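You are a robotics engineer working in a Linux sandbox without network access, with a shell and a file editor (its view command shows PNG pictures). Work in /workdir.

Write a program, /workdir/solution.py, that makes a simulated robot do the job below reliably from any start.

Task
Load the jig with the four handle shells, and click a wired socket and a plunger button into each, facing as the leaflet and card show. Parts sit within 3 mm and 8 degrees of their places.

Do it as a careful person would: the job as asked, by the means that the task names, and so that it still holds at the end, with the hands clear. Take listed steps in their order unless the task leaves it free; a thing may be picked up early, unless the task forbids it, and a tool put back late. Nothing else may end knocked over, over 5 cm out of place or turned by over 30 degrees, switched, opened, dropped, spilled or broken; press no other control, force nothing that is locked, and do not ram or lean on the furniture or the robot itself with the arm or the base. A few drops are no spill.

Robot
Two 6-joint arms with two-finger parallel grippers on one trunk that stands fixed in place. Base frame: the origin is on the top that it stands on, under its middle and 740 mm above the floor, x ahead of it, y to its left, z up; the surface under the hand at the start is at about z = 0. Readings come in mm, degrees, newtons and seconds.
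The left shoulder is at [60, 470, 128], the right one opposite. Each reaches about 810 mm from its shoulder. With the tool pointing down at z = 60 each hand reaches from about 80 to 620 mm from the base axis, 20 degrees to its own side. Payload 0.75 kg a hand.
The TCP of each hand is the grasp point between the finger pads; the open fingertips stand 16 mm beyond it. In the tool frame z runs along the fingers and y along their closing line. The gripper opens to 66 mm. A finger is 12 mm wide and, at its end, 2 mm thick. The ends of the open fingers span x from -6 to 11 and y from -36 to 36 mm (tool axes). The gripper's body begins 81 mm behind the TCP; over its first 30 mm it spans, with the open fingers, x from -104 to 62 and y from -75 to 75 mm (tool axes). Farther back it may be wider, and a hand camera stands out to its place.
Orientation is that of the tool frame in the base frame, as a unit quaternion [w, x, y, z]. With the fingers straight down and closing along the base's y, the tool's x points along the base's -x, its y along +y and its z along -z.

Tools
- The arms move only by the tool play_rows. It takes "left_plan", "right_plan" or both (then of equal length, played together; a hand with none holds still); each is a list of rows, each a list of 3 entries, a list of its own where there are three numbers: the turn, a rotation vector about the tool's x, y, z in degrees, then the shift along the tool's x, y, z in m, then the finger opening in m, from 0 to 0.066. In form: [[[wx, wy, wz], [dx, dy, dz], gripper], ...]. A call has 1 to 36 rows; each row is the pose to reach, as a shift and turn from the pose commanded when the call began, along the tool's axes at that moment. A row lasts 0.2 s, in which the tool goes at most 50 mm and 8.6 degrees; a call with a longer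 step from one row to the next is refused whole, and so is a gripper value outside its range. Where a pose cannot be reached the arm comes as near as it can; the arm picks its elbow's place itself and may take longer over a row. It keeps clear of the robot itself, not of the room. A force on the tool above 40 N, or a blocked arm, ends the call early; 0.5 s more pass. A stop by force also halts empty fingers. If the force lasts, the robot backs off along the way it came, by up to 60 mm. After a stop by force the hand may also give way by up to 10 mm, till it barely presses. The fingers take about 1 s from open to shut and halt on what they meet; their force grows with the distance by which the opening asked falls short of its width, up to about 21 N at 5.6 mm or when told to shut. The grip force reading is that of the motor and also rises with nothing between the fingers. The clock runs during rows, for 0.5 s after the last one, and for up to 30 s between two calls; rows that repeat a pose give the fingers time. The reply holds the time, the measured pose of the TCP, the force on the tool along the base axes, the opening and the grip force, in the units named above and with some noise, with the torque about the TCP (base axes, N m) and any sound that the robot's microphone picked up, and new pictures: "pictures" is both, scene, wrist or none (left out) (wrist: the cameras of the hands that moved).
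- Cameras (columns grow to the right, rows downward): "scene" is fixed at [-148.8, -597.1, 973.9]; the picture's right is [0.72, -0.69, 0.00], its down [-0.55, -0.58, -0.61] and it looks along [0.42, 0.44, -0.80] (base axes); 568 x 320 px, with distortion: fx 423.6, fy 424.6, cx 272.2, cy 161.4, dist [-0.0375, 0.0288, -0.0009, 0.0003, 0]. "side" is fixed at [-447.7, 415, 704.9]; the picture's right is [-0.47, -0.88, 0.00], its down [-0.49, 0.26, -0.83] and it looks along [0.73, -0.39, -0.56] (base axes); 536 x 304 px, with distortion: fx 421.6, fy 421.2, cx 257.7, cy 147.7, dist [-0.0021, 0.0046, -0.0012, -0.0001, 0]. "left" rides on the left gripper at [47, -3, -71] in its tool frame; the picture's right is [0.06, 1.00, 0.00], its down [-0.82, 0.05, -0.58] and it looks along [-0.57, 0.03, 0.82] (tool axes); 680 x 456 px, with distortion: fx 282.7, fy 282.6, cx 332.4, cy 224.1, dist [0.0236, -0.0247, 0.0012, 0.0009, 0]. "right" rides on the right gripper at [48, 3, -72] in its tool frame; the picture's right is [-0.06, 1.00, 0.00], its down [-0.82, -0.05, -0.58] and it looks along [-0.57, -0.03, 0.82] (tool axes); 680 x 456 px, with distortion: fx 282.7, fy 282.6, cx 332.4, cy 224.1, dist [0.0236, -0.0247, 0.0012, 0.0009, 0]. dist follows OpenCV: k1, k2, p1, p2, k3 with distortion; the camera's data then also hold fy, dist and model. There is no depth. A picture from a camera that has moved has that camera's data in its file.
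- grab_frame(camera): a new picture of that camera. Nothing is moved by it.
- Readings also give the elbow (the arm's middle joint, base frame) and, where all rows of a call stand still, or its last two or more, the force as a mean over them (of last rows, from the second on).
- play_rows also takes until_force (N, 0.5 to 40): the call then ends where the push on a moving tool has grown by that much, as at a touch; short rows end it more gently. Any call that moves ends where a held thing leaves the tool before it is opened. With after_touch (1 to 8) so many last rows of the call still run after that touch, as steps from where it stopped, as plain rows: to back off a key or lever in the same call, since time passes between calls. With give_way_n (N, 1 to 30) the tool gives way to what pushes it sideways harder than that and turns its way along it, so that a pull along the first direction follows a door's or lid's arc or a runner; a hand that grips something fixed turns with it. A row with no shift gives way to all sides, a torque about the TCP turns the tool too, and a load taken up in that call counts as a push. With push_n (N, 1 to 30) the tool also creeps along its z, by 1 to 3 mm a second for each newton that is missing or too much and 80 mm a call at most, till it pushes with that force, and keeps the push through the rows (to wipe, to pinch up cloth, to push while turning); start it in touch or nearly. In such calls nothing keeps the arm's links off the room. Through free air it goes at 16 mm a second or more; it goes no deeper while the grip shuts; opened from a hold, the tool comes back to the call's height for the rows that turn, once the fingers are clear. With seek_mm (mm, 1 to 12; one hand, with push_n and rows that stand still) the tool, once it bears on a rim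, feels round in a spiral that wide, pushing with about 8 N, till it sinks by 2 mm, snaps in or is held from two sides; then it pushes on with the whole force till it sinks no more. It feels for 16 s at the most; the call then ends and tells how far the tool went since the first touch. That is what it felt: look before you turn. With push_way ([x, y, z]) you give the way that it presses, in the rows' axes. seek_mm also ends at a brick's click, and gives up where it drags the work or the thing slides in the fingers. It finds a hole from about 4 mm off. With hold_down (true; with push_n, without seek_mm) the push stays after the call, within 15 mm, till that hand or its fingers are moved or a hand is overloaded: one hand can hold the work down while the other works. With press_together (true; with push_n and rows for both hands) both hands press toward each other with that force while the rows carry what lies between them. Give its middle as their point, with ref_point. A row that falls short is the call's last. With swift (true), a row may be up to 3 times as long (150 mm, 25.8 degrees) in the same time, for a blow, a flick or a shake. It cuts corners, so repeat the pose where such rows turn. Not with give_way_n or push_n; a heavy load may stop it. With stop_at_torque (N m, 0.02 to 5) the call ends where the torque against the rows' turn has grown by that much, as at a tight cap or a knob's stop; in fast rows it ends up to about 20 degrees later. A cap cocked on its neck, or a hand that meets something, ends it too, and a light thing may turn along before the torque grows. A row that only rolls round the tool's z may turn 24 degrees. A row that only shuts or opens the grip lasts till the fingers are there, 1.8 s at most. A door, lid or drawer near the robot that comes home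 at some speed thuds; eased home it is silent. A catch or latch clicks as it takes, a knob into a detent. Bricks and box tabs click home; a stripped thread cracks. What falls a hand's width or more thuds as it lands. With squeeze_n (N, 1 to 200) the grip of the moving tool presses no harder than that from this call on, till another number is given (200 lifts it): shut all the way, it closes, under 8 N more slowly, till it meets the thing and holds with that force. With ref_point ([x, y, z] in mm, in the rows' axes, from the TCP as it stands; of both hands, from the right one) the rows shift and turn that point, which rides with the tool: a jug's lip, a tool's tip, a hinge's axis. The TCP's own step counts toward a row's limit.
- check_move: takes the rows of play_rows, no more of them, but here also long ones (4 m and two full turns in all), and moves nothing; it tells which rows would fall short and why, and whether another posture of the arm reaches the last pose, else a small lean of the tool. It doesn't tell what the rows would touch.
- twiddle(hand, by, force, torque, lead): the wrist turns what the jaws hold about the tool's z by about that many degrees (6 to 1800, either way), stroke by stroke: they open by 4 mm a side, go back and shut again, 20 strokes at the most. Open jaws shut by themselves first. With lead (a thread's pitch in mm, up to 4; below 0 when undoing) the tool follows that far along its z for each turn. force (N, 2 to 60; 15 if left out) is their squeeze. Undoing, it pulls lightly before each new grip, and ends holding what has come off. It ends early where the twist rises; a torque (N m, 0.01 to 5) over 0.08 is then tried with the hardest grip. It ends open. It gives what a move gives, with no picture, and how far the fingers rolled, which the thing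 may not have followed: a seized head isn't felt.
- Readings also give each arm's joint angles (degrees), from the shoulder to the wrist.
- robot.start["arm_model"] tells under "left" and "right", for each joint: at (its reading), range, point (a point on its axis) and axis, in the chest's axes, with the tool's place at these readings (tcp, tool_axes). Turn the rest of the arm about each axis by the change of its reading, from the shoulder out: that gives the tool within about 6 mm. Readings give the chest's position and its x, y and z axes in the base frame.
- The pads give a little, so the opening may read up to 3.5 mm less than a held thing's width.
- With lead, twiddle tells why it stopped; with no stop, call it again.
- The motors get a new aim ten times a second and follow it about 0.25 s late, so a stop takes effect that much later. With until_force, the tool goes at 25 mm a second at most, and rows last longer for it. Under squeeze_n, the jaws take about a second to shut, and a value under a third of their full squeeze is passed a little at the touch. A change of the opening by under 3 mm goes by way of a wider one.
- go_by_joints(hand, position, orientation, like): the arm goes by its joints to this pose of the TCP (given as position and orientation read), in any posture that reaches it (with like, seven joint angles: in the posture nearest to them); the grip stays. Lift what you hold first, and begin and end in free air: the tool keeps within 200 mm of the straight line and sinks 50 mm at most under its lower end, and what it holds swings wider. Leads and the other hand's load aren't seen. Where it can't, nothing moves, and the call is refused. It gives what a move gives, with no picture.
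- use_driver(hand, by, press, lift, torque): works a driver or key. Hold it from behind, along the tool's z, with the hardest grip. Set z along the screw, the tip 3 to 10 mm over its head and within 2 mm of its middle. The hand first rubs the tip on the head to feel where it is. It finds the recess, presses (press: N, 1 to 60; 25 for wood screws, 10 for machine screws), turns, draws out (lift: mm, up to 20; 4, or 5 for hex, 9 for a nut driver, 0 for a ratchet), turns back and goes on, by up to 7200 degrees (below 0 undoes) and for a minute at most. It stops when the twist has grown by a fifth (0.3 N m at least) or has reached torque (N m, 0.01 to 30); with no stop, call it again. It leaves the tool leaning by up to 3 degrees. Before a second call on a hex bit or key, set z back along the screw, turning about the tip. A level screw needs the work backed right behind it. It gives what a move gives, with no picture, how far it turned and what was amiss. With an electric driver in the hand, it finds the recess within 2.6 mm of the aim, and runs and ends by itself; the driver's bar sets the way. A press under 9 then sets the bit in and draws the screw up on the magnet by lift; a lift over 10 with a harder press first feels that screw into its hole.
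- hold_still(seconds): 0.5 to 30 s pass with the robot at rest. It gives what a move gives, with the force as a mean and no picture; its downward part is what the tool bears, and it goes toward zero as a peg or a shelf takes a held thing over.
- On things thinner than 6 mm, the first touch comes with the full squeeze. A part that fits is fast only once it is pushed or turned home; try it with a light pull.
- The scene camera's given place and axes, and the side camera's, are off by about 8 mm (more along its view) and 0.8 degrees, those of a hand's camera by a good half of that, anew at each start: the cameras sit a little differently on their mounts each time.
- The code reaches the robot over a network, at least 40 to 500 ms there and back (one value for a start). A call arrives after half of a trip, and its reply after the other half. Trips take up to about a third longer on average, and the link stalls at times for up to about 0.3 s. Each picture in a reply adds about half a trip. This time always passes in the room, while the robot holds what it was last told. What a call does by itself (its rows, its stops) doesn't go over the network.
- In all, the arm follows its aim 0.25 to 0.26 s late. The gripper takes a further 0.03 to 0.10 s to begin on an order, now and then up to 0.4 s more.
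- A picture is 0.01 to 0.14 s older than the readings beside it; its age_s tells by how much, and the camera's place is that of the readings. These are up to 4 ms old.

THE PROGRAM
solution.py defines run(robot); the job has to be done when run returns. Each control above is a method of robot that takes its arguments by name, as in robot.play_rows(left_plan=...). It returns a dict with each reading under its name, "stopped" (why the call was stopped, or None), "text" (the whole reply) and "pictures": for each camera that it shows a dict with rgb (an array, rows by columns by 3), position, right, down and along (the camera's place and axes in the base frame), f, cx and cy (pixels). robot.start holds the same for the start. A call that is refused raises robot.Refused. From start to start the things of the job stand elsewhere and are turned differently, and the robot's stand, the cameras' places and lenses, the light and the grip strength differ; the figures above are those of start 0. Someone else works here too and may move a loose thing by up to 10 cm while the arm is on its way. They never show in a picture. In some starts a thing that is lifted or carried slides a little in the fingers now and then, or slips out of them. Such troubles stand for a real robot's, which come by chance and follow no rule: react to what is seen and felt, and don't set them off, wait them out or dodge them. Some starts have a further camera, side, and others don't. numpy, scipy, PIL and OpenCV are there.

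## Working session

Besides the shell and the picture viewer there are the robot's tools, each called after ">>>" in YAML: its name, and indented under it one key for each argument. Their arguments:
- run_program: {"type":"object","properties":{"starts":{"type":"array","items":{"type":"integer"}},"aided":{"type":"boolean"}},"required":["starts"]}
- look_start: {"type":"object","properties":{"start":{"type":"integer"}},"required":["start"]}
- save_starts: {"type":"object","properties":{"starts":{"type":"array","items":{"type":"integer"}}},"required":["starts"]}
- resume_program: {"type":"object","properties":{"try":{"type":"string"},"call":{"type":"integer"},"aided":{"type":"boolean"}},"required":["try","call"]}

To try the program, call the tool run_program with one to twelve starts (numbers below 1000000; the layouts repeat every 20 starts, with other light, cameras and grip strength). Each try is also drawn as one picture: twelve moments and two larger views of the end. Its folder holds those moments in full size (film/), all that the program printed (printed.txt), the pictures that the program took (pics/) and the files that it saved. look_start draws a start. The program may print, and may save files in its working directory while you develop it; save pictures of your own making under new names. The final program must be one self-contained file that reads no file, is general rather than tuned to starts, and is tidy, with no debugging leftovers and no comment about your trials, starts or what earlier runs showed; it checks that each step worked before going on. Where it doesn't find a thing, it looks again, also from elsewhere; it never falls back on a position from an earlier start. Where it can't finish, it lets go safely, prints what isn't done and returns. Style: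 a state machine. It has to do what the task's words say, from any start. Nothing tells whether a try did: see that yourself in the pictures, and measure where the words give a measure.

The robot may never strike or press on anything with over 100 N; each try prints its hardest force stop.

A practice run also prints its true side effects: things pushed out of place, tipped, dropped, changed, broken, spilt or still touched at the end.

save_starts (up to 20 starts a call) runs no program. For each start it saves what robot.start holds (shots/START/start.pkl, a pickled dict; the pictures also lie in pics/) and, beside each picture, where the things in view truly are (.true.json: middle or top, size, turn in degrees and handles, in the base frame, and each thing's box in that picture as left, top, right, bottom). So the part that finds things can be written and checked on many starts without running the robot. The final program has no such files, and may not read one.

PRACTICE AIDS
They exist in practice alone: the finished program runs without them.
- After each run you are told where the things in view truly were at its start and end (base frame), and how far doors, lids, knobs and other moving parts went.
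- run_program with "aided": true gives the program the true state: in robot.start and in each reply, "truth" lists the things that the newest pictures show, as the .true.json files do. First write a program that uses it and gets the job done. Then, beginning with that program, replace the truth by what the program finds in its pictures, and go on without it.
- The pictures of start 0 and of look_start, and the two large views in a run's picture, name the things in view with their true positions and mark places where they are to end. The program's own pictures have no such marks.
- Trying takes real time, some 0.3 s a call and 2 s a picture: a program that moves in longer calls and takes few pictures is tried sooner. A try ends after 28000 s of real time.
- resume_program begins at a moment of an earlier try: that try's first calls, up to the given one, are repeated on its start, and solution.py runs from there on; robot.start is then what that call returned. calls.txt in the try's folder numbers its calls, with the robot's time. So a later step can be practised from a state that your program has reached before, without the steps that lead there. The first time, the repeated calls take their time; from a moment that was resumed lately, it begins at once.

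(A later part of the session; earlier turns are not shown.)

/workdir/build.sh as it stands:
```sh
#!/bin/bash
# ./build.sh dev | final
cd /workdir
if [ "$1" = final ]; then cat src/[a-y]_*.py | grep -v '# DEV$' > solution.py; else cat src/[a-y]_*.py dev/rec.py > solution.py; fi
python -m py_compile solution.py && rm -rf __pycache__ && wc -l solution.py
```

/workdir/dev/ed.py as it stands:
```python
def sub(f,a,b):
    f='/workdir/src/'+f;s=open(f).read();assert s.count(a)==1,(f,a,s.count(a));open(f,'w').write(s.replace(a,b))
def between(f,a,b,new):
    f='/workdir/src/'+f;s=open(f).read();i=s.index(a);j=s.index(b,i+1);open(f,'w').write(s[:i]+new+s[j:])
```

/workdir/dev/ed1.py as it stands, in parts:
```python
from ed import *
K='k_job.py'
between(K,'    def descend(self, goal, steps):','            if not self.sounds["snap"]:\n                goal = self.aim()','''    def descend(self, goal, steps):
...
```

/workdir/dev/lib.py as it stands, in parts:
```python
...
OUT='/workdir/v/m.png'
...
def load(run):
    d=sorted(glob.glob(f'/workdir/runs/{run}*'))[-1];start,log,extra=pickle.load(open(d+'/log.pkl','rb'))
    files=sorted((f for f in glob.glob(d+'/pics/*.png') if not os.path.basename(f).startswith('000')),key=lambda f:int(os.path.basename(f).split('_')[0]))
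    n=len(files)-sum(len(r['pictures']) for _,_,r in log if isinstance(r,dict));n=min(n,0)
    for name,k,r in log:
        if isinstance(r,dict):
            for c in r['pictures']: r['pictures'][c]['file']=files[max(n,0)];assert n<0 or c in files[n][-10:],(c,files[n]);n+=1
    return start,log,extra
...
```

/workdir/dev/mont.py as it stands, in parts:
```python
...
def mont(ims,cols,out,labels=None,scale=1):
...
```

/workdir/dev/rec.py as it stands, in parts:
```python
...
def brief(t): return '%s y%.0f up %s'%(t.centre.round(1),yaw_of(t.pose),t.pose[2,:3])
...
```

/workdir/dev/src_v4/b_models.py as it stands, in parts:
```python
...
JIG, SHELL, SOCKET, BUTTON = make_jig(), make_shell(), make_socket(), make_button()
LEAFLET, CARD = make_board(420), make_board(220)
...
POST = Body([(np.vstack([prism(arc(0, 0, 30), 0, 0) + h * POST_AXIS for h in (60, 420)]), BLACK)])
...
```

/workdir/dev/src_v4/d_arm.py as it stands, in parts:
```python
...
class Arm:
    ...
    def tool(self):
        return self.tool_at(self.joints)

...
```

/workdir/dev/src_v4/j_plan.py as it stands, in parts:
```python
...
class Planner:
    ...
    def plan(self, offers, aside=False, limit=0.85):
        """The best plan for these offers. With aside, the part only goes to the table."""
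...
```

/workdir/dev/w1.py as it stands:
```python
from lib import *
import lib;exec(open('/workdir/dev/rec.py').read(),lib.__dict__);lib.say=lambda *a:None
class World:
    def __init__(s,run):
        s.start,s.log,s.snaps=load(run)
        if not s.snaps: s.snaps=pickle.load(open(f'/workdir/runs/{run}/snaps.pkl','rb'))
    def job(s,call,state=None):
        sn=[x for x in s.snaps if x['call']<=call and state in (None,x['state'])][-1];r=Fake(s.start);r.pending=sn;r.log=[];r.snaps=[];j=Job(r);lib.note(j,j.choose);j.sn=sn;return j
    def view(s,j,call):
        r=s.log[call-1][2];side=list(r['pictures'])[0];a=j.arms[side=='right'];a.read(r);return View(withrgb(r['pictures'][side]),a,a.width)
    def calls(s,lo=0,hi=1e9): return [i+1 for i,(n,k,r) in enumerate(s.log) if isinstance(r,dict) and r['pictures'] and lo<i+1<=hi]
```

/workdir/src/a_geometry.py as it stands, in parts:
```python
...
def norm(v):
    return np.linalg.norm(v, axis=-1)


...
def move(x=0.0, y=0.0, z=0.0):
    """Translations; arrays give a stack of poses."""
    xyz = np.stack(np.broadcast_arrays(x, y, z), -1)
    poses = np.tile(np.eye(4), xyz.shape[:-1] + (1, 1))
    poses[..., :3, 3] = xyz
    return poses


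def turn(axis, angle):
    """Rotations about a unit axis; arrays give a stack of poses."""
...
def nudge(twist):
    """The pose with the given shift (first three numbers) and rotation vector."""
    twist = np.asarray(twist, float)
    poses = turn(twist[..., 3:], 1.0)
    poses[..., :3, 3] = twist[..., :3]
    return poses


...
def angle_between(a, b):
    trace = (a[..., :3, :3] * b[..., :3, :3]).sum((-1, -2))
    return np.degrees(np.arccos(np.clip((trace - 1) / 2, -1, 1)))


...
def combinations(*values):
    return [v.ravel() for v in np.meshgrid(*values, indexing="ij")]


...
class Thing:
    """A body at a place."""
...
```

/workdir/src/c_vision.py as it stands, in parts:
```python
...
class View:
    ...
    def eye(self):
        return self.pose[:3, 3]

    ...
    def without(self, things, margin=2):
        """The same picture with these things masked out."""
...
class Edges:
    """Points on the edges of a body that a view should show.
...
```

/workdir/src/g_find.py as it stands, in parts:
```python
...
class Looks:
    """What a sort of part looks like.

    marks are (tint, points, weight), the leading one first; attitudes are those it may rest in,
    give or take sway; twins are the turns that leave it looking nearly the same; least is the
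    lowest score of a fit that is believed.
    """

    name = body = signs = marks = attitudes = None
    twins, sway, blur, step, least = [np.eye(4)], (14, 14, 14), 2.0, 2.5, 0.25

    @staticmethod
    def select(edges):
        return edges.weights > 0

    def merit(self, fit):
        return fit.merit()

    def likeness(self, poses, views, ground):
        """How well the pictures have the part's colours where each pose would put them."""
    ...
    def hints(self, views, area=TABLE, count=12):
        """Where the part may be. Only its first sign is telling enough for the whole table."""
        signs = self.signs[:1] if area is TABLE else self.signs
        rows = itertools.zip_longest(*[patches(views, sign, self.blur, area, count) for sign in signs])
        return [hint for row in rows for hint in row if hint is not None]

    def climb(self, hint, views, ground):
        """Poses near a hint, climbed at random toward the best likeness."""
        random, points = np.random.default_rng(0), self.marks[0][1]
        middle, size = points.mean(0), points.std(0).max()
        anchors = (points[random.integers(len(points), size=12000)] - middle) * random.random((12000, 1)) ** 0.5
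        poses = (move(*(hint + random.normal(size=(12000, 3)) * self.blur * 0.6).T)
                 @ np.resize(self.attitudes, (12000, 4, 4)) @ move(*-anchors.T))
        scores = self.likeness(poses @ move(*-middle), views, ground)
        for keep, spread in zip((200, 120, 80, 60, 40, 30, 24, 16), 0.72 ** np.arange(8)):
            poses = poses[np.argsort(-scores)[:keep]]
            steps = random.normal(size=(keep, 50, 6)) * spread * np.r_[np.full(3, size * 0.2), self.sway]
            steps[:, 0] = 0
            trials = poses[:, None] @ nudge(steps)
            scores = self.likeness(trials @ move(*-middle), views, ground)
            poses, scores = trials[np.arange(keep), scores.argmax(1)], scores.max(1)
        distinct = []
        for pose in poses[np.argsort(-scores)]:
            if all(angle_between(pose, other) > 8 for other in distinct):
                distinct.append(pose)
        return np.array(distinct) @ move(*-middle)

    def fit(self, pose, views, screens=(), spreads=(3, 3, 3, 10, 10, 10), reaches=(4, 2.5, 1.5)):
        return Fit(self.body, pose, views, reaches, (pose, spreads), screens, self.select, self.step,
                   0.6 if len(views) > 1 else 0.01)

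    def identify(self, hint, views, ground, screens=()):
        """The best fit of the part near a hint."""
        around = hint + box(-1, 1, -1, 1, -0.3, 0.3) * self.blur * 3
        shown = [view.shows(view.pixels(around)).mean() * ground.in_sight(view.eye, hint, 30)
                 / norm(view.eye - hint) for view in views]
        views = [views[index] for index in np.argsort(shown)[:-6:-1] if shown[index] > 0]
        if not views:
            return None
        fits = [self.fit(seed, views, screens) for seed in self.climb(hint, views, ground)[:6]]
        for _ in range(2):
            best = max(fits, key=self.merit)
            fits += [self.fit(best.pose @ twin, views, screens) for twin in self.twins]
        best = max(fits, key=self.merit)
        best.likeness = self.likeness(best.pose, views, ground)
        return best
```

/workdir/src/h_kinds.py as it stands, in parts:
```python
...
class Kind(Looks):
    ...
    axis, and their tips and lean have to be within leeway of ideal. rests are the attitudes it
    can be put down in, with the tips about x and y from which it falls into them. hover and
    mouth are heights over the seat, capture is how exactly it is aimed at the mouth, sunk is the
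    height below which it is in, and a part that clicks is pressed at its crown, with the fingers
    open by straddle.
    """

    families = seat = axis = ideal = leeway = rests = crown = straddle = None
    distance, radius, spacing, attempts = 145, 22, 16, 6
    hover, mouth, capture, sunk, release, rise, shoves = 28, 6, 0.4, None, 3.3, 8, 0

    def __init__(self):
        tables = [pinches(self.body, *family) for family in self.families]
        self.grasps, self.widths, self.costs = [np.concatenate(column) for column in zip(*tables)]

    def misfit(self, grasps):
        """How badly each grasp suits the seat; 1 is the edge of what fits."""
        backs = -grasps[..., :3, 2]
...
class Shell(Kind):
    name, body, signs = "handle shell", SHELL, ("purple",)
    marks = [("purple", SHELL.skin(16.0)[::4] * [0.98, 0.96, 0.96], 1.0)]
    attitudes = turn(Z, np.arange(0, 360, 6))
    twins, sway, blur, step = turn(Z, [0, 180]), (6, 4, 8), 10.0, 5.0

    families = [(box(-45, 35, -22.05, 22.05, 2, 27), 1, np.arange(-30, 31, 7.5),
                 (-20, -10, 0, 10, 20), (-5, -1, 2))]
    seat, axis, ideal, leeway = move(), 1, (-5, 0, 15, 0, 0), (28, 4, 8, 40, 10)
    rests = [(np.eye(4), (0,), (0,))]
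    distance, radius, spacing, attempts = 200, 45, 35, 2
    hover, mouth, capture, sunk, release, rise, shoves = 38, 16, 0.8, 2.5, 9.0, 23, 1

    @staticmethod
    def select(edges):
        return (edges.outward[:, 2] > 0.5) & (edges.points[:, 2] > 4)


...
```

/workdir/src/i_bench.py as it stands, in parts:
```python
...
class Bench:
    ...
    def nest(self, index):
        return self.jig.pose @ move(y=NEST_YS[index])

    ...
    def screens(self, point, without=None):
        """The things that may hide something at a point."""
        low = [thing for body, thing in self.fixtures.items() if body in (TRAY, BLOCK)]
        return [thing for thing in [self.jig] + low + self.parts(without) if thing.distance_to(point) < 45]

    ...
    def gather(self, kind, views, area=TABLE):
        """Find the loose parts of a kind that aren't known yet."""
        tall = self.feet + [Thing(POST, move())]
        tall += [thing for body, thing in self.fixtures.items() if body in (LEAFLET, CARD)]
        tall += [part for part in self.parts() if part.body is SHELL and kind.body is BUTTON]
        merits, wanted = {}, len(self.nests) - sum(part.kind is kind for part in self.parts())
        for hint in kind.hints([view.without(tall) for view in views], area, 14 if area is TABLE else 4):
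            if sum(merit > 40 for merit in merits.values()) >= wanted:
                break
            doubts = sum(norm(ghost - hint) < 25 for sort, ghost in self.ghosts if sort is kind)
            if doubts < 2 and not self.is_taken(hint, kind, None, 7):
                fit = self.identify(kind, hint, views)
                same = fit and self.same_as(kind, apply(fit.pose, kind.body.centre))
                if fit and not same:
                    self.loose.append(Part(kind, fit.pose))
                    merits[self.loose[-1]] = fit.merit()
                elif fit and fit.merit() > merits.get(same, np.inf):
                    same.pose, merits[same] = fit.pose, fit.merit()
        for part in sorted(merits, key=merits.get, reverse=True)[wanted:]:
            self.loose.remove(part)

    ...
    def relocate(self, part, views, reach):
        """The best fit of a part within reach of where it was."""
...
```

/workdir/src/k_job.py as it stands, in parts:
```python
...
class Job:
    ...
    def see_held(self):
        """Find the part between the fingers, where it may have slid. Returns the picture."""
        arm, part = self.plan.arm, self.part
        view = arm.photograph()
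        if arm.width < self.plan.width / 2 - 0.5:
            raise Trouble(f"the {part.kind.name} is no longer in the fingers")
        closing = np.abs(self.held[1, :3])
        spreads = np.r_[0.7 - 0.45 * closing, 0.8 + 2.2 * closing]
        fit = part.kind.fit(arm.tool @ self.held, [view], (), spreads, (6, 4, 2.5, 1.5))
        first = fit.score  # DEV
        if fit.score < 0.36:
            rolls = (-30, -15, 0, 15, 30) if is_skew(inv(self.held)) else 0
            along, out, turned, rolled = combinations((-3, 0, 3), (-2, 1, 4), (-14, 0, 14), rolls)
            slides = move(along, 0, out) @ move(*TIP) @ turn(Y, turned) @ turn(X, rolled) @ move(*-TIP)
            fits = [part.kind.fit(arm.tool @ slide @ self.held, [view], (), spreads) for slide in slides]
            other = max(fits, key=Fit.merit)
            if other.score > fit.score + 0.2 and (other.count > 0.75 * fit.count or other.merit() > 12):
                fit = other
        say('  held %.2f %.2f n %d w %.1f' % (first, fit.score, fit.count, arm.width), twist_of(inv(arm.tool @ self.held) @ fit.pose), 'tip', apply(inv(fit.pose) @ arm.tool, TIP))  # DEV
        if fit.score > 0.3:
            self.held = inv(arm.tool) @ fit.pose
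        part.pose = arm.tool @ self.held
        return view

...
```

```bash
cd /workdir; for r in 115 113 119; do echo "=== $r"; grep '== survey\|== search\|== probe\|strays\|TROUBLE' runs/034_start$r/dev.txt | cut -c1-130; grep 'part plunger' runs/034_start$r/dev.txt | cut -c1-80 | awk '{printf "%s %s%s%s | ", $1,$5,$6,$7} END{print ""}' | cut -c1-900; done
```

```text
=== 115
[0] == survey None None None
[84]   strays [[375.0, 364.0, 27.0], [265.0, -243.0, 3.0], [259.0, 264.0, 15.0], [357.0, 398.0, 21.0], [328.0, -202.0, 15.0], [355
[84] == survey None None None
[147]   strays [[-36.0, -399.0, 39.0], [271.0, -246.0, 3.0], [323.0, 279.0, 21.0], [-10.0, -374.0, 39.0], [355.0, 393.0, 21.0], [2
[400] == survey None 1 None
[471]   strays [[98.0, -367.0, 3.0], [266.0, -245.0, 3.0], [262.0, 269.0, 27.0], [-32.0, 366.0, 39.0], [380.0, 166.0, 3.0], [116.0
[481] == search handle shell 2 None
[490] == survey handle shell 2 None
[565]   strays [[224.0, -43.0, 15.0], [286.0, -207.0, 9.0], [325.0, 280.0, 27.0], [357.0, 391.0, 21.0], [355.0, 362.0, 39.0], [321
[575] == search handle shell 2 None
[608] == search handle shell 2 None
[624] == survey handle shell 2 None
[702]   strays [[240.0, -320.0, 15.0], [266.0, -243.0, 3.0], [259.0, 262.0, 15.0], [-14.0, -376.0, 39.0], [271.0, -222.0, 15.0], [
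[1153] TROUBLE the fingers don't get around the plunger button 
[1253] == search plunger button 1 None
[1273] == search plunger button 1 None
[1286] == survey plunger button 1 None
[1369]   strays [[-23.0, -396.0, 27.0], [284.0, -214.0, 3.0], [272.0, 391.0, 9.0], [98.0, -367.0, 3.0], [327.0, -216.0, 3.0], [380
[1451] TROUBLE the right arm didn't get to a pose: it fell short 
[84] [404.99.59.4] | [84] [223.6-43.39.8] | [84] [239.7-319.8 | [84] [341.8-373.6 | [147] [224.1-43.111.1] | [147] [342.-374.3 | [147] [405.9.19.3] | [147] [239.5-320.4 | [471] [222.9-43.310.1] | [471] [404.79.19.6] | [471] [239.4-320.3 | [471] [341.6-373.5 | [565] [357.7278.621.5] | [565] [239.8-319.6 | [565] [341.2-373.3 | [565] [405.19.9.3] | [702] [223.4-42.69.7] | [702] [293.2272.927.2] | [702] [405.9.69.3] | [702] [341.2-373.1 | [1369] [238.1-319.4 | 
=== 113
[0] == survey None None None
[85]   strays [[299.0, 317.0, 39.0], [406.0, 229.0, 15.0], [200.0, 342.0, 27.0], [236.0, 339.0, 27.0], [272.0, 303.0, 39.0]]
[85] == survey None None None
[148]   strays [[-12.0, -376.0, 39.0], [274.0, 239.0, 27.0], [-18.0, 391.0, 27.0], [198.0, 339.0, 27.0], [301.0, 344.0, 27.0]]
[161] TROUBLE the handle shell is not where it was 
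[289] TROUBLE the handle shell doesn't go into its place 
[300] == survey None 1 None
[372]   strays [[-140.0, 438.0, 3.0], [194.0, -192.0, 9.0], [308.0, 239.0, 27.0], [96.0, 371.0, 3.0], [-140.0, -144.0, 27.0], [204
[424] == survey None 3 None
[502]   strays [[-140.0, 454.0, 39.0], [169.0, -257.0, 9.0], [277.0, 262.0, 39.0], [231.0, 350.0, 21.0], [171.0, -244.0, 15.0], [2
[502] == survey None 3 None
[577]   strays [[98.0, -370.0, 3.0], [194.0, -192.0, 9.0], [405.0, 221.0, 9.0], [-140.0, 434.0, 9.0], [165.0, -266.0, 3.0], [-140.
[586] == search handle shell 1 None
[607] == search handle shell 1 None
[617] == survey handle shell 1 None
[701]   strays [[-140.0, 438.0, 9.0], [199.0, 238.0, 27.0], [-14.0, 380.0, 39.0], [98.0, 371.0, 3.0], [240.0, 346.0, 21.0]]
[745] == survey None 1 None
[822]   strays [[-140.0, 429.0, 15.0], [201.0, -228.0, 15.0], [405.0, 227.0, 15.0], [-138.0, 152.0, 27.0], [199.0, -242.0, 9.0], [
[85] [311.7-329.6 | [85] [365.5-260.7 | [85] [349.5-38.9.8] | [85] [351.9-221.7 | [148] [312.2-329.4 | [148] [352.1-220.4 | [148] [349.6-37.79.3] | [148] [365.7-259.9 | [372] [311.9-329.7 | [372] [351.6-220.8 | [372] [350.5-37.89.9] | [372] [365.5-260.6 | [502] [312.6-330.8 | [502] [365.5-260.7 | [502] [352.2-221.6 | [502] [349.7-37.99.8] | [577] [311.7-329.9 | [577] [365.7-260.4 | [577] [350.7-37.59.6] | [577] [351.5-220.9 | [701] [312.3-330.1 | [701] [365.7-260.6 | [701] [352.1-220.3 | [701] [350.3-37.89.7] | [822] [312.2-329.9 | [822] [365.6-260.5 | [822] [350.5-36.99.6] | [822] [352.1-221.3 | 
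=== 119
[0] == survey None None None
[86]   strays [[-97.0, 40.0, 3.0], [363.0, 218.0, 15.0], [-102.0, 26.0, 9.0], [-61.0, 112.0, 21.0], [227.0, -61.0, 39.0]]
[86] == survey None None None
[155]   strays [[-102.0, 26.0, 15.0], [364.0, 226.0, 9.0], [-118.0, 62.0, 33.0], [-88.0, 47.0, 21.0], [-23.0, 396.0, 27.0]]
[379] == survey None 2 None
[450]   strays [[-129.0, 443.0, 3.0], [174.0, -349.0, 15.0], [340.0, 319.0, 9.0], [623.0, 128.0, 39.0], [623.0, 90.0, 39.0], [623.
[946] TROUBLE the plunger button is not gripped as it should be 
[967] TROUBLE the plunger button is not where it was 
[86] [87.3-91.4 | [86] [262.6-79.26.1] | [86] [195.8-83.419.3] | [86] [319.6-11.19.2] | [155] [262.4-78.83.8] | [155] [320.3-10.59.4] | [155] [87.9-90.9 | [155] [195.8-83.619.5] | [450] [513.7342.14.6] | [450] [59.7-219.4 | [450] [87.8-91.2 | [450] [320.3-10.9.4] | 
```

```bash
cd /workdir/dev; cat > r8.py <<'E'
from w1 import *
import json,time
def truth(run): return json.load(open(glob.glob(f'/workdir/shots/{int(run[9:])%20}/pics/*scene*.true.json')[0]))['things']
for run in sys.argv[1:]:
    w=World(run);call=w.snaps[0]['call'];j=w.job(call);b=j.bench;views=[w.view(j,c) for c in w.calls(0,call)];T=[t for t in truth(run) if 'shell' in t['name']];k=j.kinds[0]
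    b.loose=[];print(run,[(t['centre'],t['yaw']) for t in T])
    tall=b.feet+[Thing(POST,move())]+[t for body,t in b.fixtures.items() if body in (LEAFLET,CARD)]
    for h in k.hints([v.without(tall) for v in views],count=9):
        f=k.identify(h,views,b.ground,b.screens(h))
        print('  ',h.round(),f and (lib.brief(Thing(SHELL,f.pose)),round(float(f.score),2),round(f.count),round(float(f.likeness),2)))
E
python r8.py 034_start115 034_start113 034_start119
```

```text
034_start115 [([136.0, 297.0, 24.0], -81.0), ([418.0, 167.0, 19.0], -178.0), ([271.0, 309.0, 24.0], -83.0), ([339.0, 319.0, 24.0], -89.0)]
   [452. 172.  23.] ('[419.2 168.6  19.7] y-177 up [-0.    0.3   0.95]', 0.6, 555, 0.68)
   [122. 330.  23.] ('[134.3 299.2  24.6] y-79 up [-0.04  0.    1.  ]', 0.41, 477, 0.5)
   [340. 338.  43.] ('[301.2 313.   27.8] y6 up [-0.02  0.12  0.99]', 0.21, 618, 0.57)
   [265. 345.  23.] ('[300.8 317.9  29.3] y-176 up [-0.01 -0.09  1.  ]', 0.19, 595, 0.6)
   [348.  60.  23.] ('[379.1 139.8  25.5] y-130 up [-0.03  0.    1.  ]', 0.16, 398, -0.09)
   [288.  60.  23.] ('[348.9 115.7  26.2] y59 up [-0.17  0.03  0.98]', 0.12, 411, -0.15)
   [ 400. -285.    3.] ('[ 325.2 -263.2   29.1] y139 up [0.05 0.12 0.99]', 0.1, 515, -0.18)
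   [ 265. -278.    3.] ('[ 326.7 -240.2   25.5] y3 up [ 0.05 -0.07  1.  ]', 0.09, 556, -0.25)
   [ 400. -232.    3.] ('[ 331.3 -254.5   29. ] y176 up [ 0.01 -0.    1.  ]', 0.15, 469, -0.27)
034_start113 [([28.0, 189.0, 14.0], 105.0), ([223.0, 282.0, 24.0], -91.0), ([291.0, 278.0, 24.0], -86.0), ([350.0, 89.0, 14.0], 70.0)]
   [340.  60.  23.] ('[346.9  89.6  13.9] y70 up [0.   0.05 1.  ]', 0.61, 647, 0.4)
   [ 32. 165.  23.] ('[ 25.4 189.7  13.5] y105 up [0. 0. 1.]', 0.62, 585, 0.38)
   [212. 322.  23.] ('[251.3 293.5  27. ] y-27 up [0.04 0.11 0.99]', 0.21, 631, 0.5)
   [288. 278.  43.] ('[244.  288.6  32.1] y-26 up [-0.    0.34  0.94]', 0.22, 558, 0.41)
   [ 160. -262.    3.] ('[ 233.  -249.2   26. ] y-14 up [-0.02 -0.06  1.  ]', 0.17, 525, -0.25)
   [ 295. -285.    3.] ('[ 236.6 -256.7   32.4] y172 up [-0.1   0.01  0.99]', 0.13, 517, -0.24)
   [ 302. -232.    3.] ('[ 215.6 -242.9   32.5] y169 up [0.02 0.05 1.  ]', 0.14, 477, -0.24)
   [ 258. -135.    3.] ('[ 276.6 -200.3   38. ] y-102 up [-0.19  0.17  0.97]', 0.07, 270, -0.18)
   [ 182. -210.   23.] ('[ 247.3 -223.2   31.6] y173 up [-0.02 -0.15  0.99]', 0.14, 433, -0.2)
034_start119 [([266.0, 81.0, 19.0], -48.0), ([216.0, 233.0, 24.0], -114.0), ([-104.0, 75.0, 14.0], -113.0), ([410.0, 245.0, 14.0], 67.0)]
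   [408. 225.  23.] ('[417.6 251.6  11.9] y68 up [-0.01 -0.06  1.  ]', 0.55, 619, 0.39)
   [280.  82.  23.] ('[273.1  85.3  19.3] y-48 up [-0.08 -0.11  0.99]', 0.62, 593, 0.46)
   [-88. 105.  23.] ('[-96.7  73.6  20.5] y-103 up [0.09 0.37 0.92]', 0.29, 268, 0.25)
   [228. 240.  43.] ('[222.8 237.2  23.2] y-113 up [0.   0.01 1.  ]', 0.56, 608, 0.48)
   [ 122. -330.    3.] ('[ 196.4 -300.3   29.1] y22 up [-0.05 -0.01  1.  ]', 0.13, 436, -0.14)
   [ 258. -338.    3.] ('[ 196.4 -296.5   34.2] y172 up [-0.13  0.16  0.98]', 0.1, 498, -0.13)
   [198. -82.  23.] ('[ 223.4 -122.    30.3] y106 up [0.12 0.   0.99]', 0.13, 817, -0.11)
   [ 258. -285.    3.] ('[ 179.3 -305.6   34.9] y-170 up [-0.01 -0.12  0.99]', 0.11, 390, -0.22)
   [ 122. -278.    3.] ('[ 214.8 -275.6   31.1] y-33 up [0.05 0.13 0.99]', 0.1, 396, -0.16)
```

```bash
cd /workdir/dev; cat > e1.py <<'E'
from ed import *
between('g_find.py','    def climb(','    def fit(','''    def climb(self, hint, views, ground, shunned):
        """Poses near a hint, climbed at random toward the best likeness, away from shunned attitudes."""
        random, points = np.random.default_rng(0), self.marks[0][1]
        middle, size = points.mean(0), points.std(0).max()

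        def rate(poses):
            return (self.likeness(poses @ move(*-middle), views, ground)
                    - sum(angle_between(poses, attitude) < 40 for attitude in shunned))

        anchors = (points[random.integers(len(points), size=12000)] - middle) * random.random((12000, 1)) ** 0.5
        poses = (move(*(hint + random.normal(size=(12000, 3)) * self.blur * 0.6).T)
                 @ np.resize(self.attitudes, (12000, 4, 4)) @ move(*-anchors.T))
        scores = rate(poses)
        for keep, spread in zip((200, 120, 80, 60, 40, 30, 24, 16), 0.72 ** np.arange(8)):
            poses = poses[np.argsort(-scores)[:keep]]
            steps = random.normal(size=(keep, 50, 6)) * spread * np.r_[np.full(3, size * 0.2), self.sway]
            steps[:, 0] = 0
            trials = poses[:, None] @ nudge(steps)
            scores = rate(trials)
            poses, scores = trials[np.arange(keep), scores.argmax(1)], scores.max(1)
        distinct = []
        for pose in poses[np.argsort(-scores)]:
            if all(angle_between(pose, other) > 8 for other in distinct):
                distinct.append(pose)
        return np.array(distinct) @ move(*-middle)

''')
between('g_find.py','        fits = [self.fit(seed, views','        best.likeness','''        fits, shunned = [], []
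        for _ in range(self.searches):
            seeds = self.climb(hint, views, ground, shunned)[:6]
            found = [self.fit(seed, views, screens, reaches=self.reaches) for seed in seeds]
            for _ in range(2):
                best = max(found, key=self.merit)
                found += [self.fit(best.pose @ twin, views, screens, reaches=self.reaches) for twin in self.twins]
            fits += found
            best = max(fits, key=self.merit)
            if best.score > 0.42 or self.likeness(seeds[0], views, ground) < 0.25:
                break
            shunned += list(seeds[0] @ self.twins)
''')
sub('g_find.py','''2.0, 2.5, 0.25
''','''2.0, 2.5, 0.25
    searches, reaches = 1, (4, 2.5, 1.5)
''')
sub('h_kinds.py','''(6, 4, 8), 10.0, 5.0
''','''(6, 4, 8), 10.0, 5.0
    searches, reaches = 3, (8, 6, 4, 2.5, 1.5)
''')
E
python e1.py; cd ..; ./build.sh dev; cd dev; sed -i 's/count=9/count=5/' r8.py; time python r8.py 034_start115 034_start113 034_start119
```

```text
2476 solution.py
034_start115 [([136.0, 297.0, 24.0], -81.0), ([418.0, 167.0, 19.0], -178.0), ([271.0, 309.0, 24.0], -83.0), ([339.0, 319.0, 24.0], -89.0)]
   [452. 172.  23.] ('[419.  168.5  19.7] y-177 up [-0.    0.3   0.95]', 0.6, 554, 0.68)
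   [122. 330.  23.] ('[131.9 297.2  28.6] y-84 up [0.04 0.26 0.96]', 0.37, 448, 0.45)
   [340. 338.  43.] ('[340.3 320.6  23.1] y-89 up [-0. -0.  1.]', 0.56, 603, 0.63)
   [265. 345.  23.] ('[273.5 310.4  24.3] y-83 up [0. 0. 1.]', 0.58, 570, 0.67)
   [348.  60.  23.] ('[378.4 142.   25.3] y49 up [0.04 0.04 1.  ]', 0.14, 370, 0.06)
034_start113 [([28.0, 189.0, 14.0], 105.0), ([223.0, 282.0, 24.0], -91.0), ([291.0, 278.0, 24.0], -86.0), ([350.0, 89.0, 14.0], 70.0)]
   [340.  60.  23.] ('[347.   89.5  13.4] y71 up [0. 0. 1.]', 0.63, 660, 0.39)
   [ 32. 165.  23.] ('[ 25.9 189.9  13.5] y105 up [-0.   -0.01  1.  ]', 0.62, 582, 0.35)
   [212. 322.  23.] ('[220.3 282.4  23.2] y-91 up [-0.01 -0.02  1.  ]', 0.57, 595, 0.37)
   [288. 278.  43.] ('[252.6 282.   28.1] y92 up [ 0.11 -0.16  0.98]', 0.32, 611, 0.26)
   [ 160. -262.    3.] ('[ 232.8 -249.2   26. ] y163 up [0.04 0.06 1.  ]', 0.2, 569, -0.27)
034_start119 [([266.0, 81.0, 19.0], -48.0), ([216.0, 233.0, 24.0], -114.0), ([-104.0, 75.0, 14.0], -113.0), ([410.0, 245.0, 14.0], 67.0)]
   [408. 225.  23.] ('[417.5 251.   11.2] y68 up [ 0.   -0.07  1.  ]', 0.56, 619, 0.37)
   [280.  82.  23.] ('[273.1  85.3  19.3] y-48 up [-0.09 -0.11  0.99]', 0.62, 593, 0.46)
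   [-88. 105.  23.] ('[-94.8  74.5  23. ] y-109 up [0.08 0.43 0.9 ]', 0.38, 261, 0.33)
   [228. 240.  43.] ('[222.7 237.   23.3] y-113 up [-0.    0.02  1.  ]', 0.57, 610, 0.48)
   [ 122. -330.    3.] ('[ 194.9 -298.6   29. ] y21 up [ 0.06 -0.04  1.  ]', 0.14, 438, -0.15)
real	0m33.696s
user	0m33.939s
sys	0m0.372s
```

```bash
cd /workdir/dev; cat > e1.py <<'E'
from ed import *
sub('i_bench.py','''                fit = self.identify(kind, hint, views)
                same =''','''                sure = [part for part in merits if part.body is SHELL and merits[part] > 90]
                fit = self.identify(kind, hint, [view.without(sure) for view in views])
                same =''')
E
python e1.py; cd ..; ./build.sh dev; for a in "034_start113 289" "034_start118 448" "032_start86 401"; do set -- $a; echo; grep -B34 "^\[$2\] TROUBLE" runs/$1/dev.txt | grep -v ' jig \|== ' | cut -c1-175 | tail -26; done
```

```text
2477 solution.py

[257]   held 0.26 0.26 n 446 w 42.6 [ 0.35 -0.04  0.45 -0.51 -1.1  -0.11] tip [-5.32 -0.11 15.67]
[257]    end [1.45 1.41 7.21] h23.1 0
[257]    at [1.1  1.61 7.09] 0
[258]    at [1.3  1.91 7.09] 0
[261]   held 0.26 0.26 n 442 w 42.6 [ 0.55 -0.13  0.61 -0.2  -0.85  0.  ] tip [-5.58  0.08 15.49]
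[261]    end [2.1  1.5  6.77] h22.7 0
[261]    at [1.76 1.74 6.65] 0
[262]    at [1.74 1.41 6.55] 0
[265]   held 0.25 0.25 n 439 w 42.4 [ 0.54 -0.16  0.32 -0.53 -0.54 -0.23] tip [-5.66 -0.01 15.75]
[265]    end [ 1.45 -0.77  6.54] h22.5 0
[269]   held 0.27 0.27 n 439 w 42.4 [ 0.54 -0.2   0.44 -0.43 -0.45  0.14] tip [-5.69  0.09 15.62]
[274]    at [ 0.19  0.3  14.84] 0
[275]    at [ 0.58  0.35 10.86] 0
[276]    at [0.62 0.7  6.66] 0
[277]    at [0.23 0.69 5.87] 0
[280]   held 0.25 0.25 n 444 w 42.4 [ 0.13 -0.14 -0.1   0.36 -0.36 -0.37] tip [-5.29  0.21 16.15]
[280]    end [0.19 0.95 5.78] h21.8 0
[280]    at [0.17 1.11 5.77] 0
[281]    at [0.2  1.06 5.76] 0
[284]   held 0.24 0.24 n 445 w 42.4 [-0.05 -0.13  0.15 -0.26 -0.18 -0.18] tip [-5.16  0.05 15.88]
[284]    end [0.26 0.88 5.72] h21.7 0
[284]    at [0.23 1.06 5.71] 0
[285]    at [0.27 0.95 5.7 ] 0
[288]   held 0.23 0.23 n 443 w 42.4 [-0.32 -0.03  0.2   0.07 -0.13 -0.31] tip [-4.91  0.03 15.83]
[288]    end [0.58 0.61 5.57] h21.6 0
[289] TROUBLE the handle shell doesn't go into its place 

[419]   held 0.65 0.65 n 402 w 42.2 [ 0.11  0.26 -0.03 -0.25  0.17 -0.08] tip [-4.61  0.34 16.13]
[419]    end [1.84 0.93 5.2 ] h21.4 0
[419]    at [2.05 1.43 5.24] 0
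[420]    at [1.33 0.83 5.12] 0
[423]   held 0.62 0.62 n 404 w 42.5 [ 0.14 -0.01  0.18  0.01  0.2  -0.09] tip [-4.81  0.34 15.94]
[423]    end [-0.43 -0.47  4.62] h20.7 0
[423]    at [0.08 0.16 4.74] 0
[424]    at [0.12 0.26 4.55] 0
[427]   held 0.61 0.61 n 405 w 42.5 [-0.58 -0.11 -0.01 -0.09  1.32  0.06] tip [-4.6   0.44 15.85]
[427]    end [-1.02 -0.44  4.08] h20.1 0
[431]   held 0.62 0.62 n 406 w 42.5 [ 0.08 -0.04 -0.33 -0.03  0.21  0.02] tip [-4.74  0.47 16.17]
[433]    at [-0.   -0.44 16.65] 0
[434]    at [-0.12 -0.34 12.25] 0
[435]    at [-1.08 -0.45  6.46] 0
[436]    at [-0.46  0.46  5.55] 0
[439]   held 0.64 0.64 n 405 w 42.5 [ 0.06 -0.04  0.34  0.13 -0.06 -0.01] tip [-4.78  0.55 15.83]
[439]    end [1.29 0.72 5.06] h21.0 0
[439]    at [1.73 0.94 5.17] 0
[440]    at [1.6  0.97 5.28] 0
[443]   held 0.63 0.63 n 407 w 42.5 [-0.18  0.01  0.06 -0.2   0.21  0.03] tip [-4.65  0.49 15.76]
[443]    end [-0.32  0.12  4.64] h20.6 0
[443]    at [0.36 0.56 4.8 ] 0
[444]    at [0.46 0.86 4.7 ] 0
[447]   held 0.63 0.63 n 408 w 42.5 [-0.92 -0.22 -0.   -0.59  2.77  0.06] tip [-4.49  0.55 15.57]
[447]    end [-0.82  0.02  3.36] h19.2 0
[448] TROUBLE the handle shell doesn't go into its place 

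[372]   held 0.24 0.24 n 445 w 42.3 [-0.11  0.18  0.87  0.94  0.28  0.77] tip [-5.03 -0.01 15.01]
[372]    end [ 1.25 -0.66  2.81] h18.8 0
[372]    at [ 1.54 -0.7   2.9 ] 0
[373]    at [ 1.45 -0.68  2.9 ] 0
[376]   held 0.27 0.27 n 433 w 42.3 [-0.39 -0.11  0.01 -0.01  0.65  0.64] tip [-4.86  0.01 15.84]
[376]    end [ 0.5  -0.71  2.66] h18.7 0
[376]    at [ 0.92 -0.78  2.79] 0
[377]    at [ 0.99 -0.97  2.79] 0
[380]   held 0.26 0.26 n 437 w 42.3 [-0.71  0.04  0.89  0.1   1.23  0.5 ] tip [-4.67 -0.12 14.92]
[380]    end [ 0.14 -1.11  2.73] h18.8 0
[384]   held 0.26 0.26 n 437 w 42.3 [-0.25  0.08  0.23 -0.03  0.57  0.62] tip [-4.97 -0.18 15.62]
[386]    at [ 0.71  0.36 15.36] 0
[387]    at [-0.38  0.33 11.34] 0
[388]    at [-0.55  0.78  5.34] 0
[389]    at [-0.06 -0.28  4.44] 0
[392]   held 0.23 0.23 n 444 w 42.3 [-0.28 -0.02  0.94  0.17  0.74  0.76] tip [-4.98 -0.01 14.9 ]
[392]    end [ 0.64 -0.74  2.74] h18.6 0
[392]    at [ 0.65 -0.96  2.74] 0
[393]    at [ 0.82 -0.93  2.83] 0
[396]   held 0.18 0.18 n 441 w 42.3 [-0.13 -0.05  0.63 -0.3   0.32  0.45] tip [-5.02 -0.13 15.24]
[396]    end [ 0.73 -0.29  2.62] h18.5 0
[396]    at [ 0.8  -0.57  2.63] 0
[397]    at [ 0.89 -0.61  2.63] 0
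[400]   held 0.24 0.24 n 445 w 42.3 [-0.34  0.03  1.02  0.18  0.8   0.85] tip [-4.93 -0.06 14.82]
[400]    end [ 0.82 -0.45  2.61] h18.5 0
[401] TROUBLE the handle shell doesn't go into its place 
```

```bash
cd /workdir/dev; cat > r6.py <<'E'
from w1 import *
out=[]
for run,c in (('034_start113',288),('034_start118',439),('032_start86',392)):
    w=World(run);j=w.job(c);v=w.view(j,c);im=v.rgb[:,:,::-1].copy();n=j.plan.nest
    print(run,n,j.plan.arm.side,[lib.brief(p) for p in j.bench.loose if norm(p.centre-j.bench.nest(n)[:3,3])<90])
    e=Edges(SHELL,j.plan.arm.tool@j.held,v,[],5.0);e.keep(Shell.select(e))
    for p in e.pixels: cv2.circle(im,tuple((p).round().astype(int)),0,(0,255,255),-1)
    out.append(im)
mont(out,2,OUT)
E
python r6.py; grep -B75 "^\[289\] TROUBLE" ../runs/034_start113/dev.txt | grep 'look \|plan\|hover\|grasp' | cut -c1-200;  grep -B60 "^\[401\] TROUBLE" ../runs/032_start86/dev.txt | grep 'look \|plan\|hover\|grasp' | cut -c1-200; grep -B60 "^\[448\] TROUBLE" ../runs/034_start118/dev.txt | grep 'look \|plan\|hover\|grasp\| at' | head -9| cut -c1-200
```

```text
034_start113 1 right []
034_start118 0 right []
032_start86 3 left []
[171]   look [ 26.1 189.2  13.9] y105 up [0. 0. 1.] score 0.82 n 463 moved [-0.54 -1.74 -0.54 -2.52  0.44  0.35]
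[171]   plan right cost 1.7 w 44.1/53.6 tip [-16.2   0.   15.3] back [-0.38 -0.    0.92] camx [-0.9  0.  -0.4] slant 23/23 -> nest 0 [ 215.  -102.8   23.5] y0 up [0. 0. 1.] ease 100.94
[177]   hover 0.77 n 313 [-0.39  0.33  0.44] [-0.11  0.01  0.03]
[186]   grasp miss [-3.5  -1.   -3.34] width 42.4
[211] == look handle shell 1 None
[220]   look [362.5  22.8  13. ] y63 up [-0.01 -0.02  1.  ] score 0.35 n 429 moved [-57.47 -36.53  -0.58  -1.     0.76  -7.55]
[225]   look [360.6  26.8  16.4] y60 up [0.   0.12 0.99] score 0.45 n 655 moved [-53.84 -31.57   2.89   7.05  -0.79  -9.99]
[225]   plan right cost 0.5 w 44.1/53.6 tip [-5.3  0.  15.5] back [-0.26 -0.    0.97] camx [-1.   0.  -0.3] slant 17/15 -> nest 1 [215.  -30.8  23.5] y0 up [0. 0. 1.] ease 80.21
[233]   hover 0.40 n 379 [ 0.42 -0.48  0.32] [ 0.78  0.21 -0.03]
[239]   grasp miss [-0.21  0.22 -0.44] width 43.3
[314] == look handle shell 3 None
[321]   look [488.6 259.6  13.8] y125 up [-0.  0.  1.] score 0.75 n 490 moved [-0.05  0.26 -0.34  0.45  0.09  0.11]
[321]   plan left cost 0.0 w 44.1/53.6 tip [-5.   0.  15.5] back [-0. -0.  1.] camx [-1.  0. -0.] slant 0/0 -> nest 3 [221.6  63.8  23.5] y0 up [0. 0. 1.] ease 84.19
[327]   hover 0.02 n 389 [0.06 0.11 0.02] [-0.11  0.   -0.3 ]
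[328] == look handle shell 3 None
[339]   look [463.8 357.8  14.9] y126 up [0.03 0.01 1.  ] score 0.45 n 415 moved [ 94.84 -36.27   1.33   0.76  -1.66   0.95]
[339]   plan left cost 0.1 w 44.1/53.6 tip [-5.   0.  15.5] back [-0. -0.  1.] camx [-1.  0. -0.] slant 2/0 -> nest 3 [221.6  63.8  23.5] y0 up [0. 0. 1.] ease 84.19
[347]   hover 0.41 n 392 [-0.53 -0.19 -0.92] [-0.6   1.02  0.1 ]
[354]   grasp miss [-0.06 -0.01  0.24] width 42.4
[371]    at [-0.04 -0.34 14.76] 0
[372]    at [-0.04  0.25 10.27] 0
[373]    at [0.9  0.09 5.9 ] 0
[374]    at [0.23 0.38 2.04] 0
[379] == look handle shell 0 left
[389]   look [313.8  36.1  23.3] y-1 up [ 0. -0.  1.] score 0.69 n 468 moved [ 0.59  0.03 -0.16 -0.26 -0.08 -0.42]
[389]   plan right cost 0.7 w 44.1/53.6 tip [-5.1  0.  15.5] back [-0.13 -0.    0.99] camx [1.  0.  0.1] slant 8/8 -> nest 0 [ 312.4 -108.    23.5] y-0 up [0. 0. 1.] ease 86.77
[395]   hover 0.74 n 369 [ 0.32 -0.02  0.12] [0.44 0.03 0.07]
[400]   grasp miss [ 0.48  0.45 -0.17] width 42.5
```

View /workdir/v/m.png

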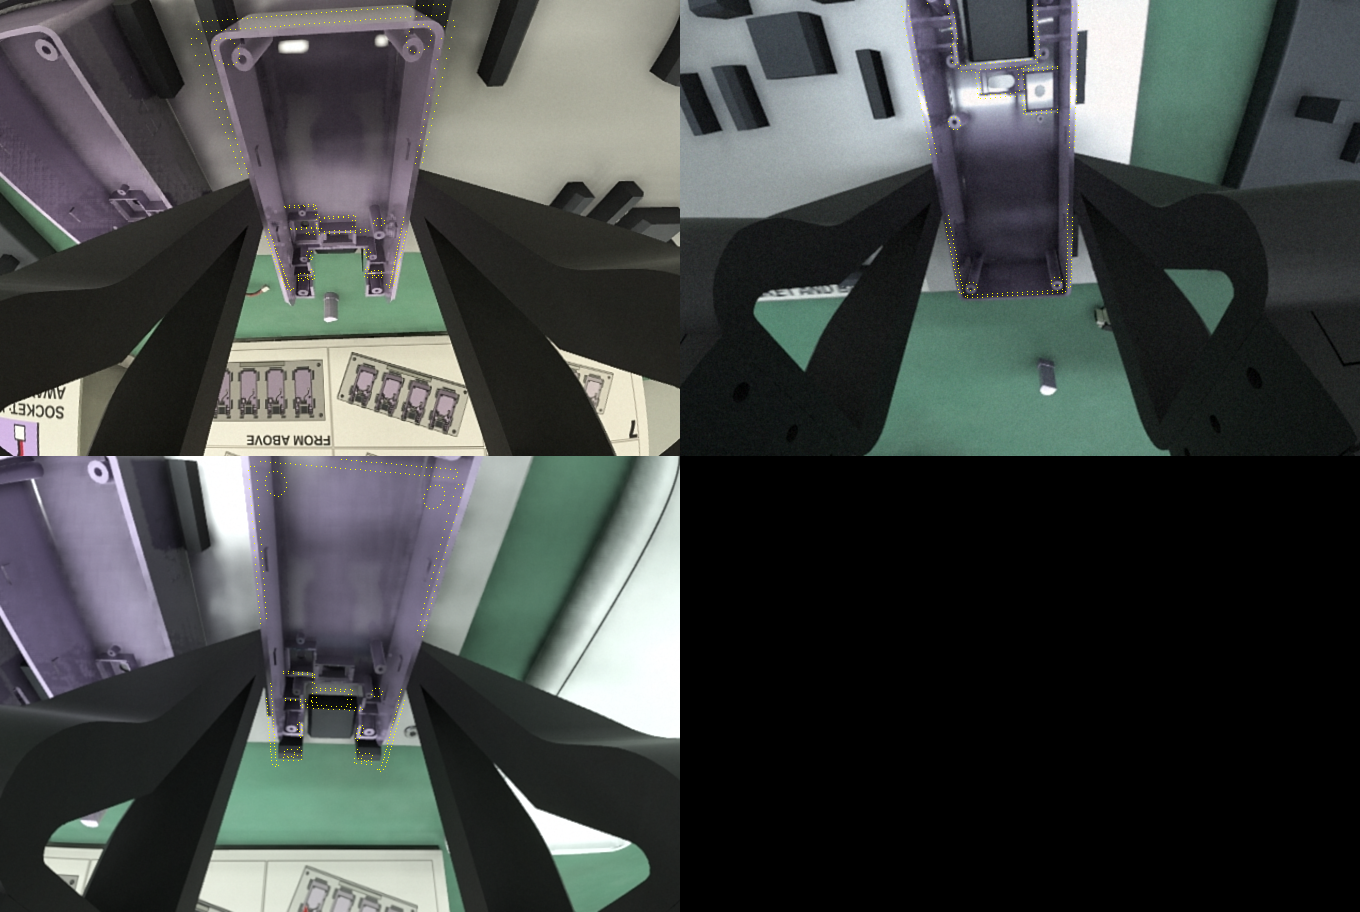

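```bash
cd /workdir/dev; cat > e1.py <<'E'
from ed import *
sub('h_kinds.py','''    twins, sway, blur, step = turn(Z, [0, 180]), (6, 4, 8), 10.0, 5.0
''','''    twins = np.concatenate([turn(Z, [0, 180]), move([-7, 7]), turn(X, [-9, 9])])
    sway, blur, step = (6, 4, 8), 10.0, 5.0
''')
sub('h_kinds.py','''    rests = [(np.eye(4), (0,), (0,))]
''','''    rests, slips = [(np.eye(4), (0,), (0,))], ((-9, -4.5, 0, 4.5, 9), (-3, 0, 3), (-12, -6, 0, 6, 12))
''')
sub('h_kinds.py','''    distance, radius, spacing, attempts = 145, 22, 16, 6
''','''    slips = (-3, 0, 3), (-2, 1, 4), (-14, 0, 14)
    distance, radius, spacing, attempts = 145, 22, 16, 6
''')
sub('k_job.py','combinations((-3, 0, 3), (-2, 1, 4), (-14, 0, 14), rolls)','combinations(*part.kind.slips, rolls)')
sub('k_job.py','        if fit.score < 0.36:\n            rolls','        if fit.score < 0.4:\n            rolls')
sub('g_find.py','shunned += list(seeds[0] @ self.twins)','shunned += list(seeds[0] @ turn(Z, [0, 180]))')
E
python e1.py; cd ..; ./build.sh dev; cd dev; cat > r6.py <<'E'
from w1 import *
lib.say=print
for run,lo,hi,c in (('034_start113',211,225,288),('032_start86',328,339,392)):
    w=World(run);j=w.job(lo,'look');V=[w.view(j,k) for k in w.calls(lo,hi)]
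    for n in (2,3):
        f=j.bench.relocate(j.part,V[:n],60);print(f and (lib.brief(Thing(SHELL,f.pose)),f.score))
    j=w.job(c);v=w.view(j,c);j.plan.arm.photograph=lambda:v;j.see_held()
E
python r6.py 2>&1 | grep -v '^=='
```

```text
2479 solution.py
('[364.7  30.1  13.2] y60 up [ 0. -0.  1.]', np.float64(0.7671574752482984))
('[364.4  30.1  13.2] y60 up [0. 0. 1.]', np.float64(0.7496816486099088))
  held 0.22 0.48 n 353 w 42.4 [-8.66  0.07 -1.42 -0.79 -7.04 -0.61] tip [ 5.59 -0.26 16.8 ]
None
('[469.2 350.7  13.8] y126 up [ 0. -0.  1.]', np.float64(0.8146902927603535))
  held 0.21 0.61 n 346 w 42.3 [-10.77  -0.12   0.2   -0.56   7.09   0.29] tip [ 3.93 -0.05 15.67]
```

```bash
cd /workdir; grep -B14 -A12 "^\[1451\] TROUBLE" runs/034_start115/dev.txt | grep -v ' jig ' | cut -c1-150; echo; grep -B9 -A14 "TROUBLE" runs/034_start114/dev.txt | grep -v ' jig '| cut -c1-150; echo; grep -B3 -A3 '== inspect\|== check_nest' runs/034_start119/dev.txt | grep 'shell 0\.\|check_nest\|inspect' | cut -c1-120 | head -24
```

```text
[1441]   held 0.51 0.51 n 41 w 8.2 [ 0.05 -0.16 -0.25 -1.84  0.09 -0.02] tip [ 0.29 -0.5  11.38]
[1441]   shell 0.49 n 469 [ 0.25 -0.17 -0.05  0.05 -0.01 -0.01]
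[1441]    end [0.75 0.83 2.68] h14.1 0
[1441]    at [0.75 0.92 2.68] 0
[1442]    at [ 0.92 -1.08  2.8 ] 0
[1446]   held 0.43 0.43 n 41 w 8.2 [ 0.22 -0.13 -0.24 -0.43  0.14  0.03] tip [ 0.04 -0.46 11.61]
[1446]   shell 0.73 n 472 [ 0.85 -0.02 -0.1   0.09 -0.05 -0.02]
[1446]    end [-0.21  0.66  2.48] h14.1 0
[1446]    at [-0.13  0.8   2.48] 0
[1447]    at [-0.09 -1.2   2.51] 0
[1450]    end [ 0.39 -0.03 -1.21] h10.4 1
[1450] == release plunger button 1 right
[1451] TROUBLE the right arm didn't get to a pose: it fell short 
[1451] == recover plunger button 1 right
[1452] == choose plunger button 1 right
[1452] == check_seat plunger button 1 None
[1457]   shell 0.70 n 468 [-0.05 -0.35 -0.02  0.04  0.01 -0.01]
[1457]   seated 0.64 n 77 [-0.47  0.72  1.    0.67  0.59 -0.63]
[1457] == press plunger button 1 None
[1457] == choose plunger button 1 None
[1457] == inspect None 1 None
[1460]   shell 0.64 n 284 [-0.86  0.86  0.68 -0.33  0.8  -0.49]

[595]    at [-0.25  0.12  6.2 ] 0
[596]    at [-0.01  0.    4.39] 0
[597]    at [0.38 1.23 4.07] 0
[598]    at [ 0.32 -0.74  2.32] 0
[600]   held 0.44 0.44 n 221 w 10.9 [ 0.05 -0.   -0.23  0.28 -0.24 -0.13] tip [-2.52  0.2   5.93]
[600]   shell 0.67 n 199 [-0.27  0.73 -0.1  -0.   -0.02 -0.12]
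[600]    end [-0.12 -0.46  2.06] h8.0 0
[600] == release wired socket 0 right
[603] TROUBLE the right arm didn't get to a pose: stopped in row 3 (right hand): the held thing left the tool; the commanded pose is now the measured 
[603] == recover wired socket 0 right
[604] == choose wired socket 0 right
[604] == check_seat wired socket 0 None
[608]   shell 0.73 n 296 [-0.66  0.54 -0.03 -0.02  0.01 -0.03]
[608]   seated 0.54 n 184 [-0.55 -0.86  0.94 -6.59 -1.94  0.51]
[608] == press wired socket 0 None
[615]   shell 0.53 n 236 [-0.99  0.72 -0.01  0.01 -0.01 -0.09]
[617]    press [-0.6   0.27  2.27] 0 right
[618]    press [-0.29  0.41  0.87] 0 right
[619]    press [-0.27 -0.09  0.07] 1 right
[619]    press [-0.27 -0.09  0.07] 1 right
[620] == choose wired socket 0 None

[283] == check_nest handle shell 0 right
[288]   shell 0.80 n 278 [ 0.08  0.35  0.18 -0.15  0.08  0.02]
[331] == check_nest handle shell 1 left
[336]   shell 0.70 n 315 [ 0.88 -0.09 -0.21 -0.06 -0.17 -0.24]
[374] == check_nest handle shell 2 left
[379]   shell 0.79 n 280 [ 1.   -0.16 -0.24  0.05 -0.07  0.05]
[491] == check_nest handle shell 3 left
[496]   shell 0.76 n 273 [ 0.73 -0.04  0.2  -0.09  0.09 -0.13]
[1049] == inspect None 3 None
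[1056]   shell 0.35 n 273 [0.92 1.98 0.24 1.94 0.45 0.27]
[1117] == check_nest handle shell 0 right
[1122]   shell 0.79 n 263 [ 0.38  0.02  0.04 -0.08 -0.03  0.4 ]
[1122] == inspect None 0 None
[1125]   shell 0.78 n 262 [ 0.46 -0.01 -0.11 -0.22 -0.06  0.38]
```

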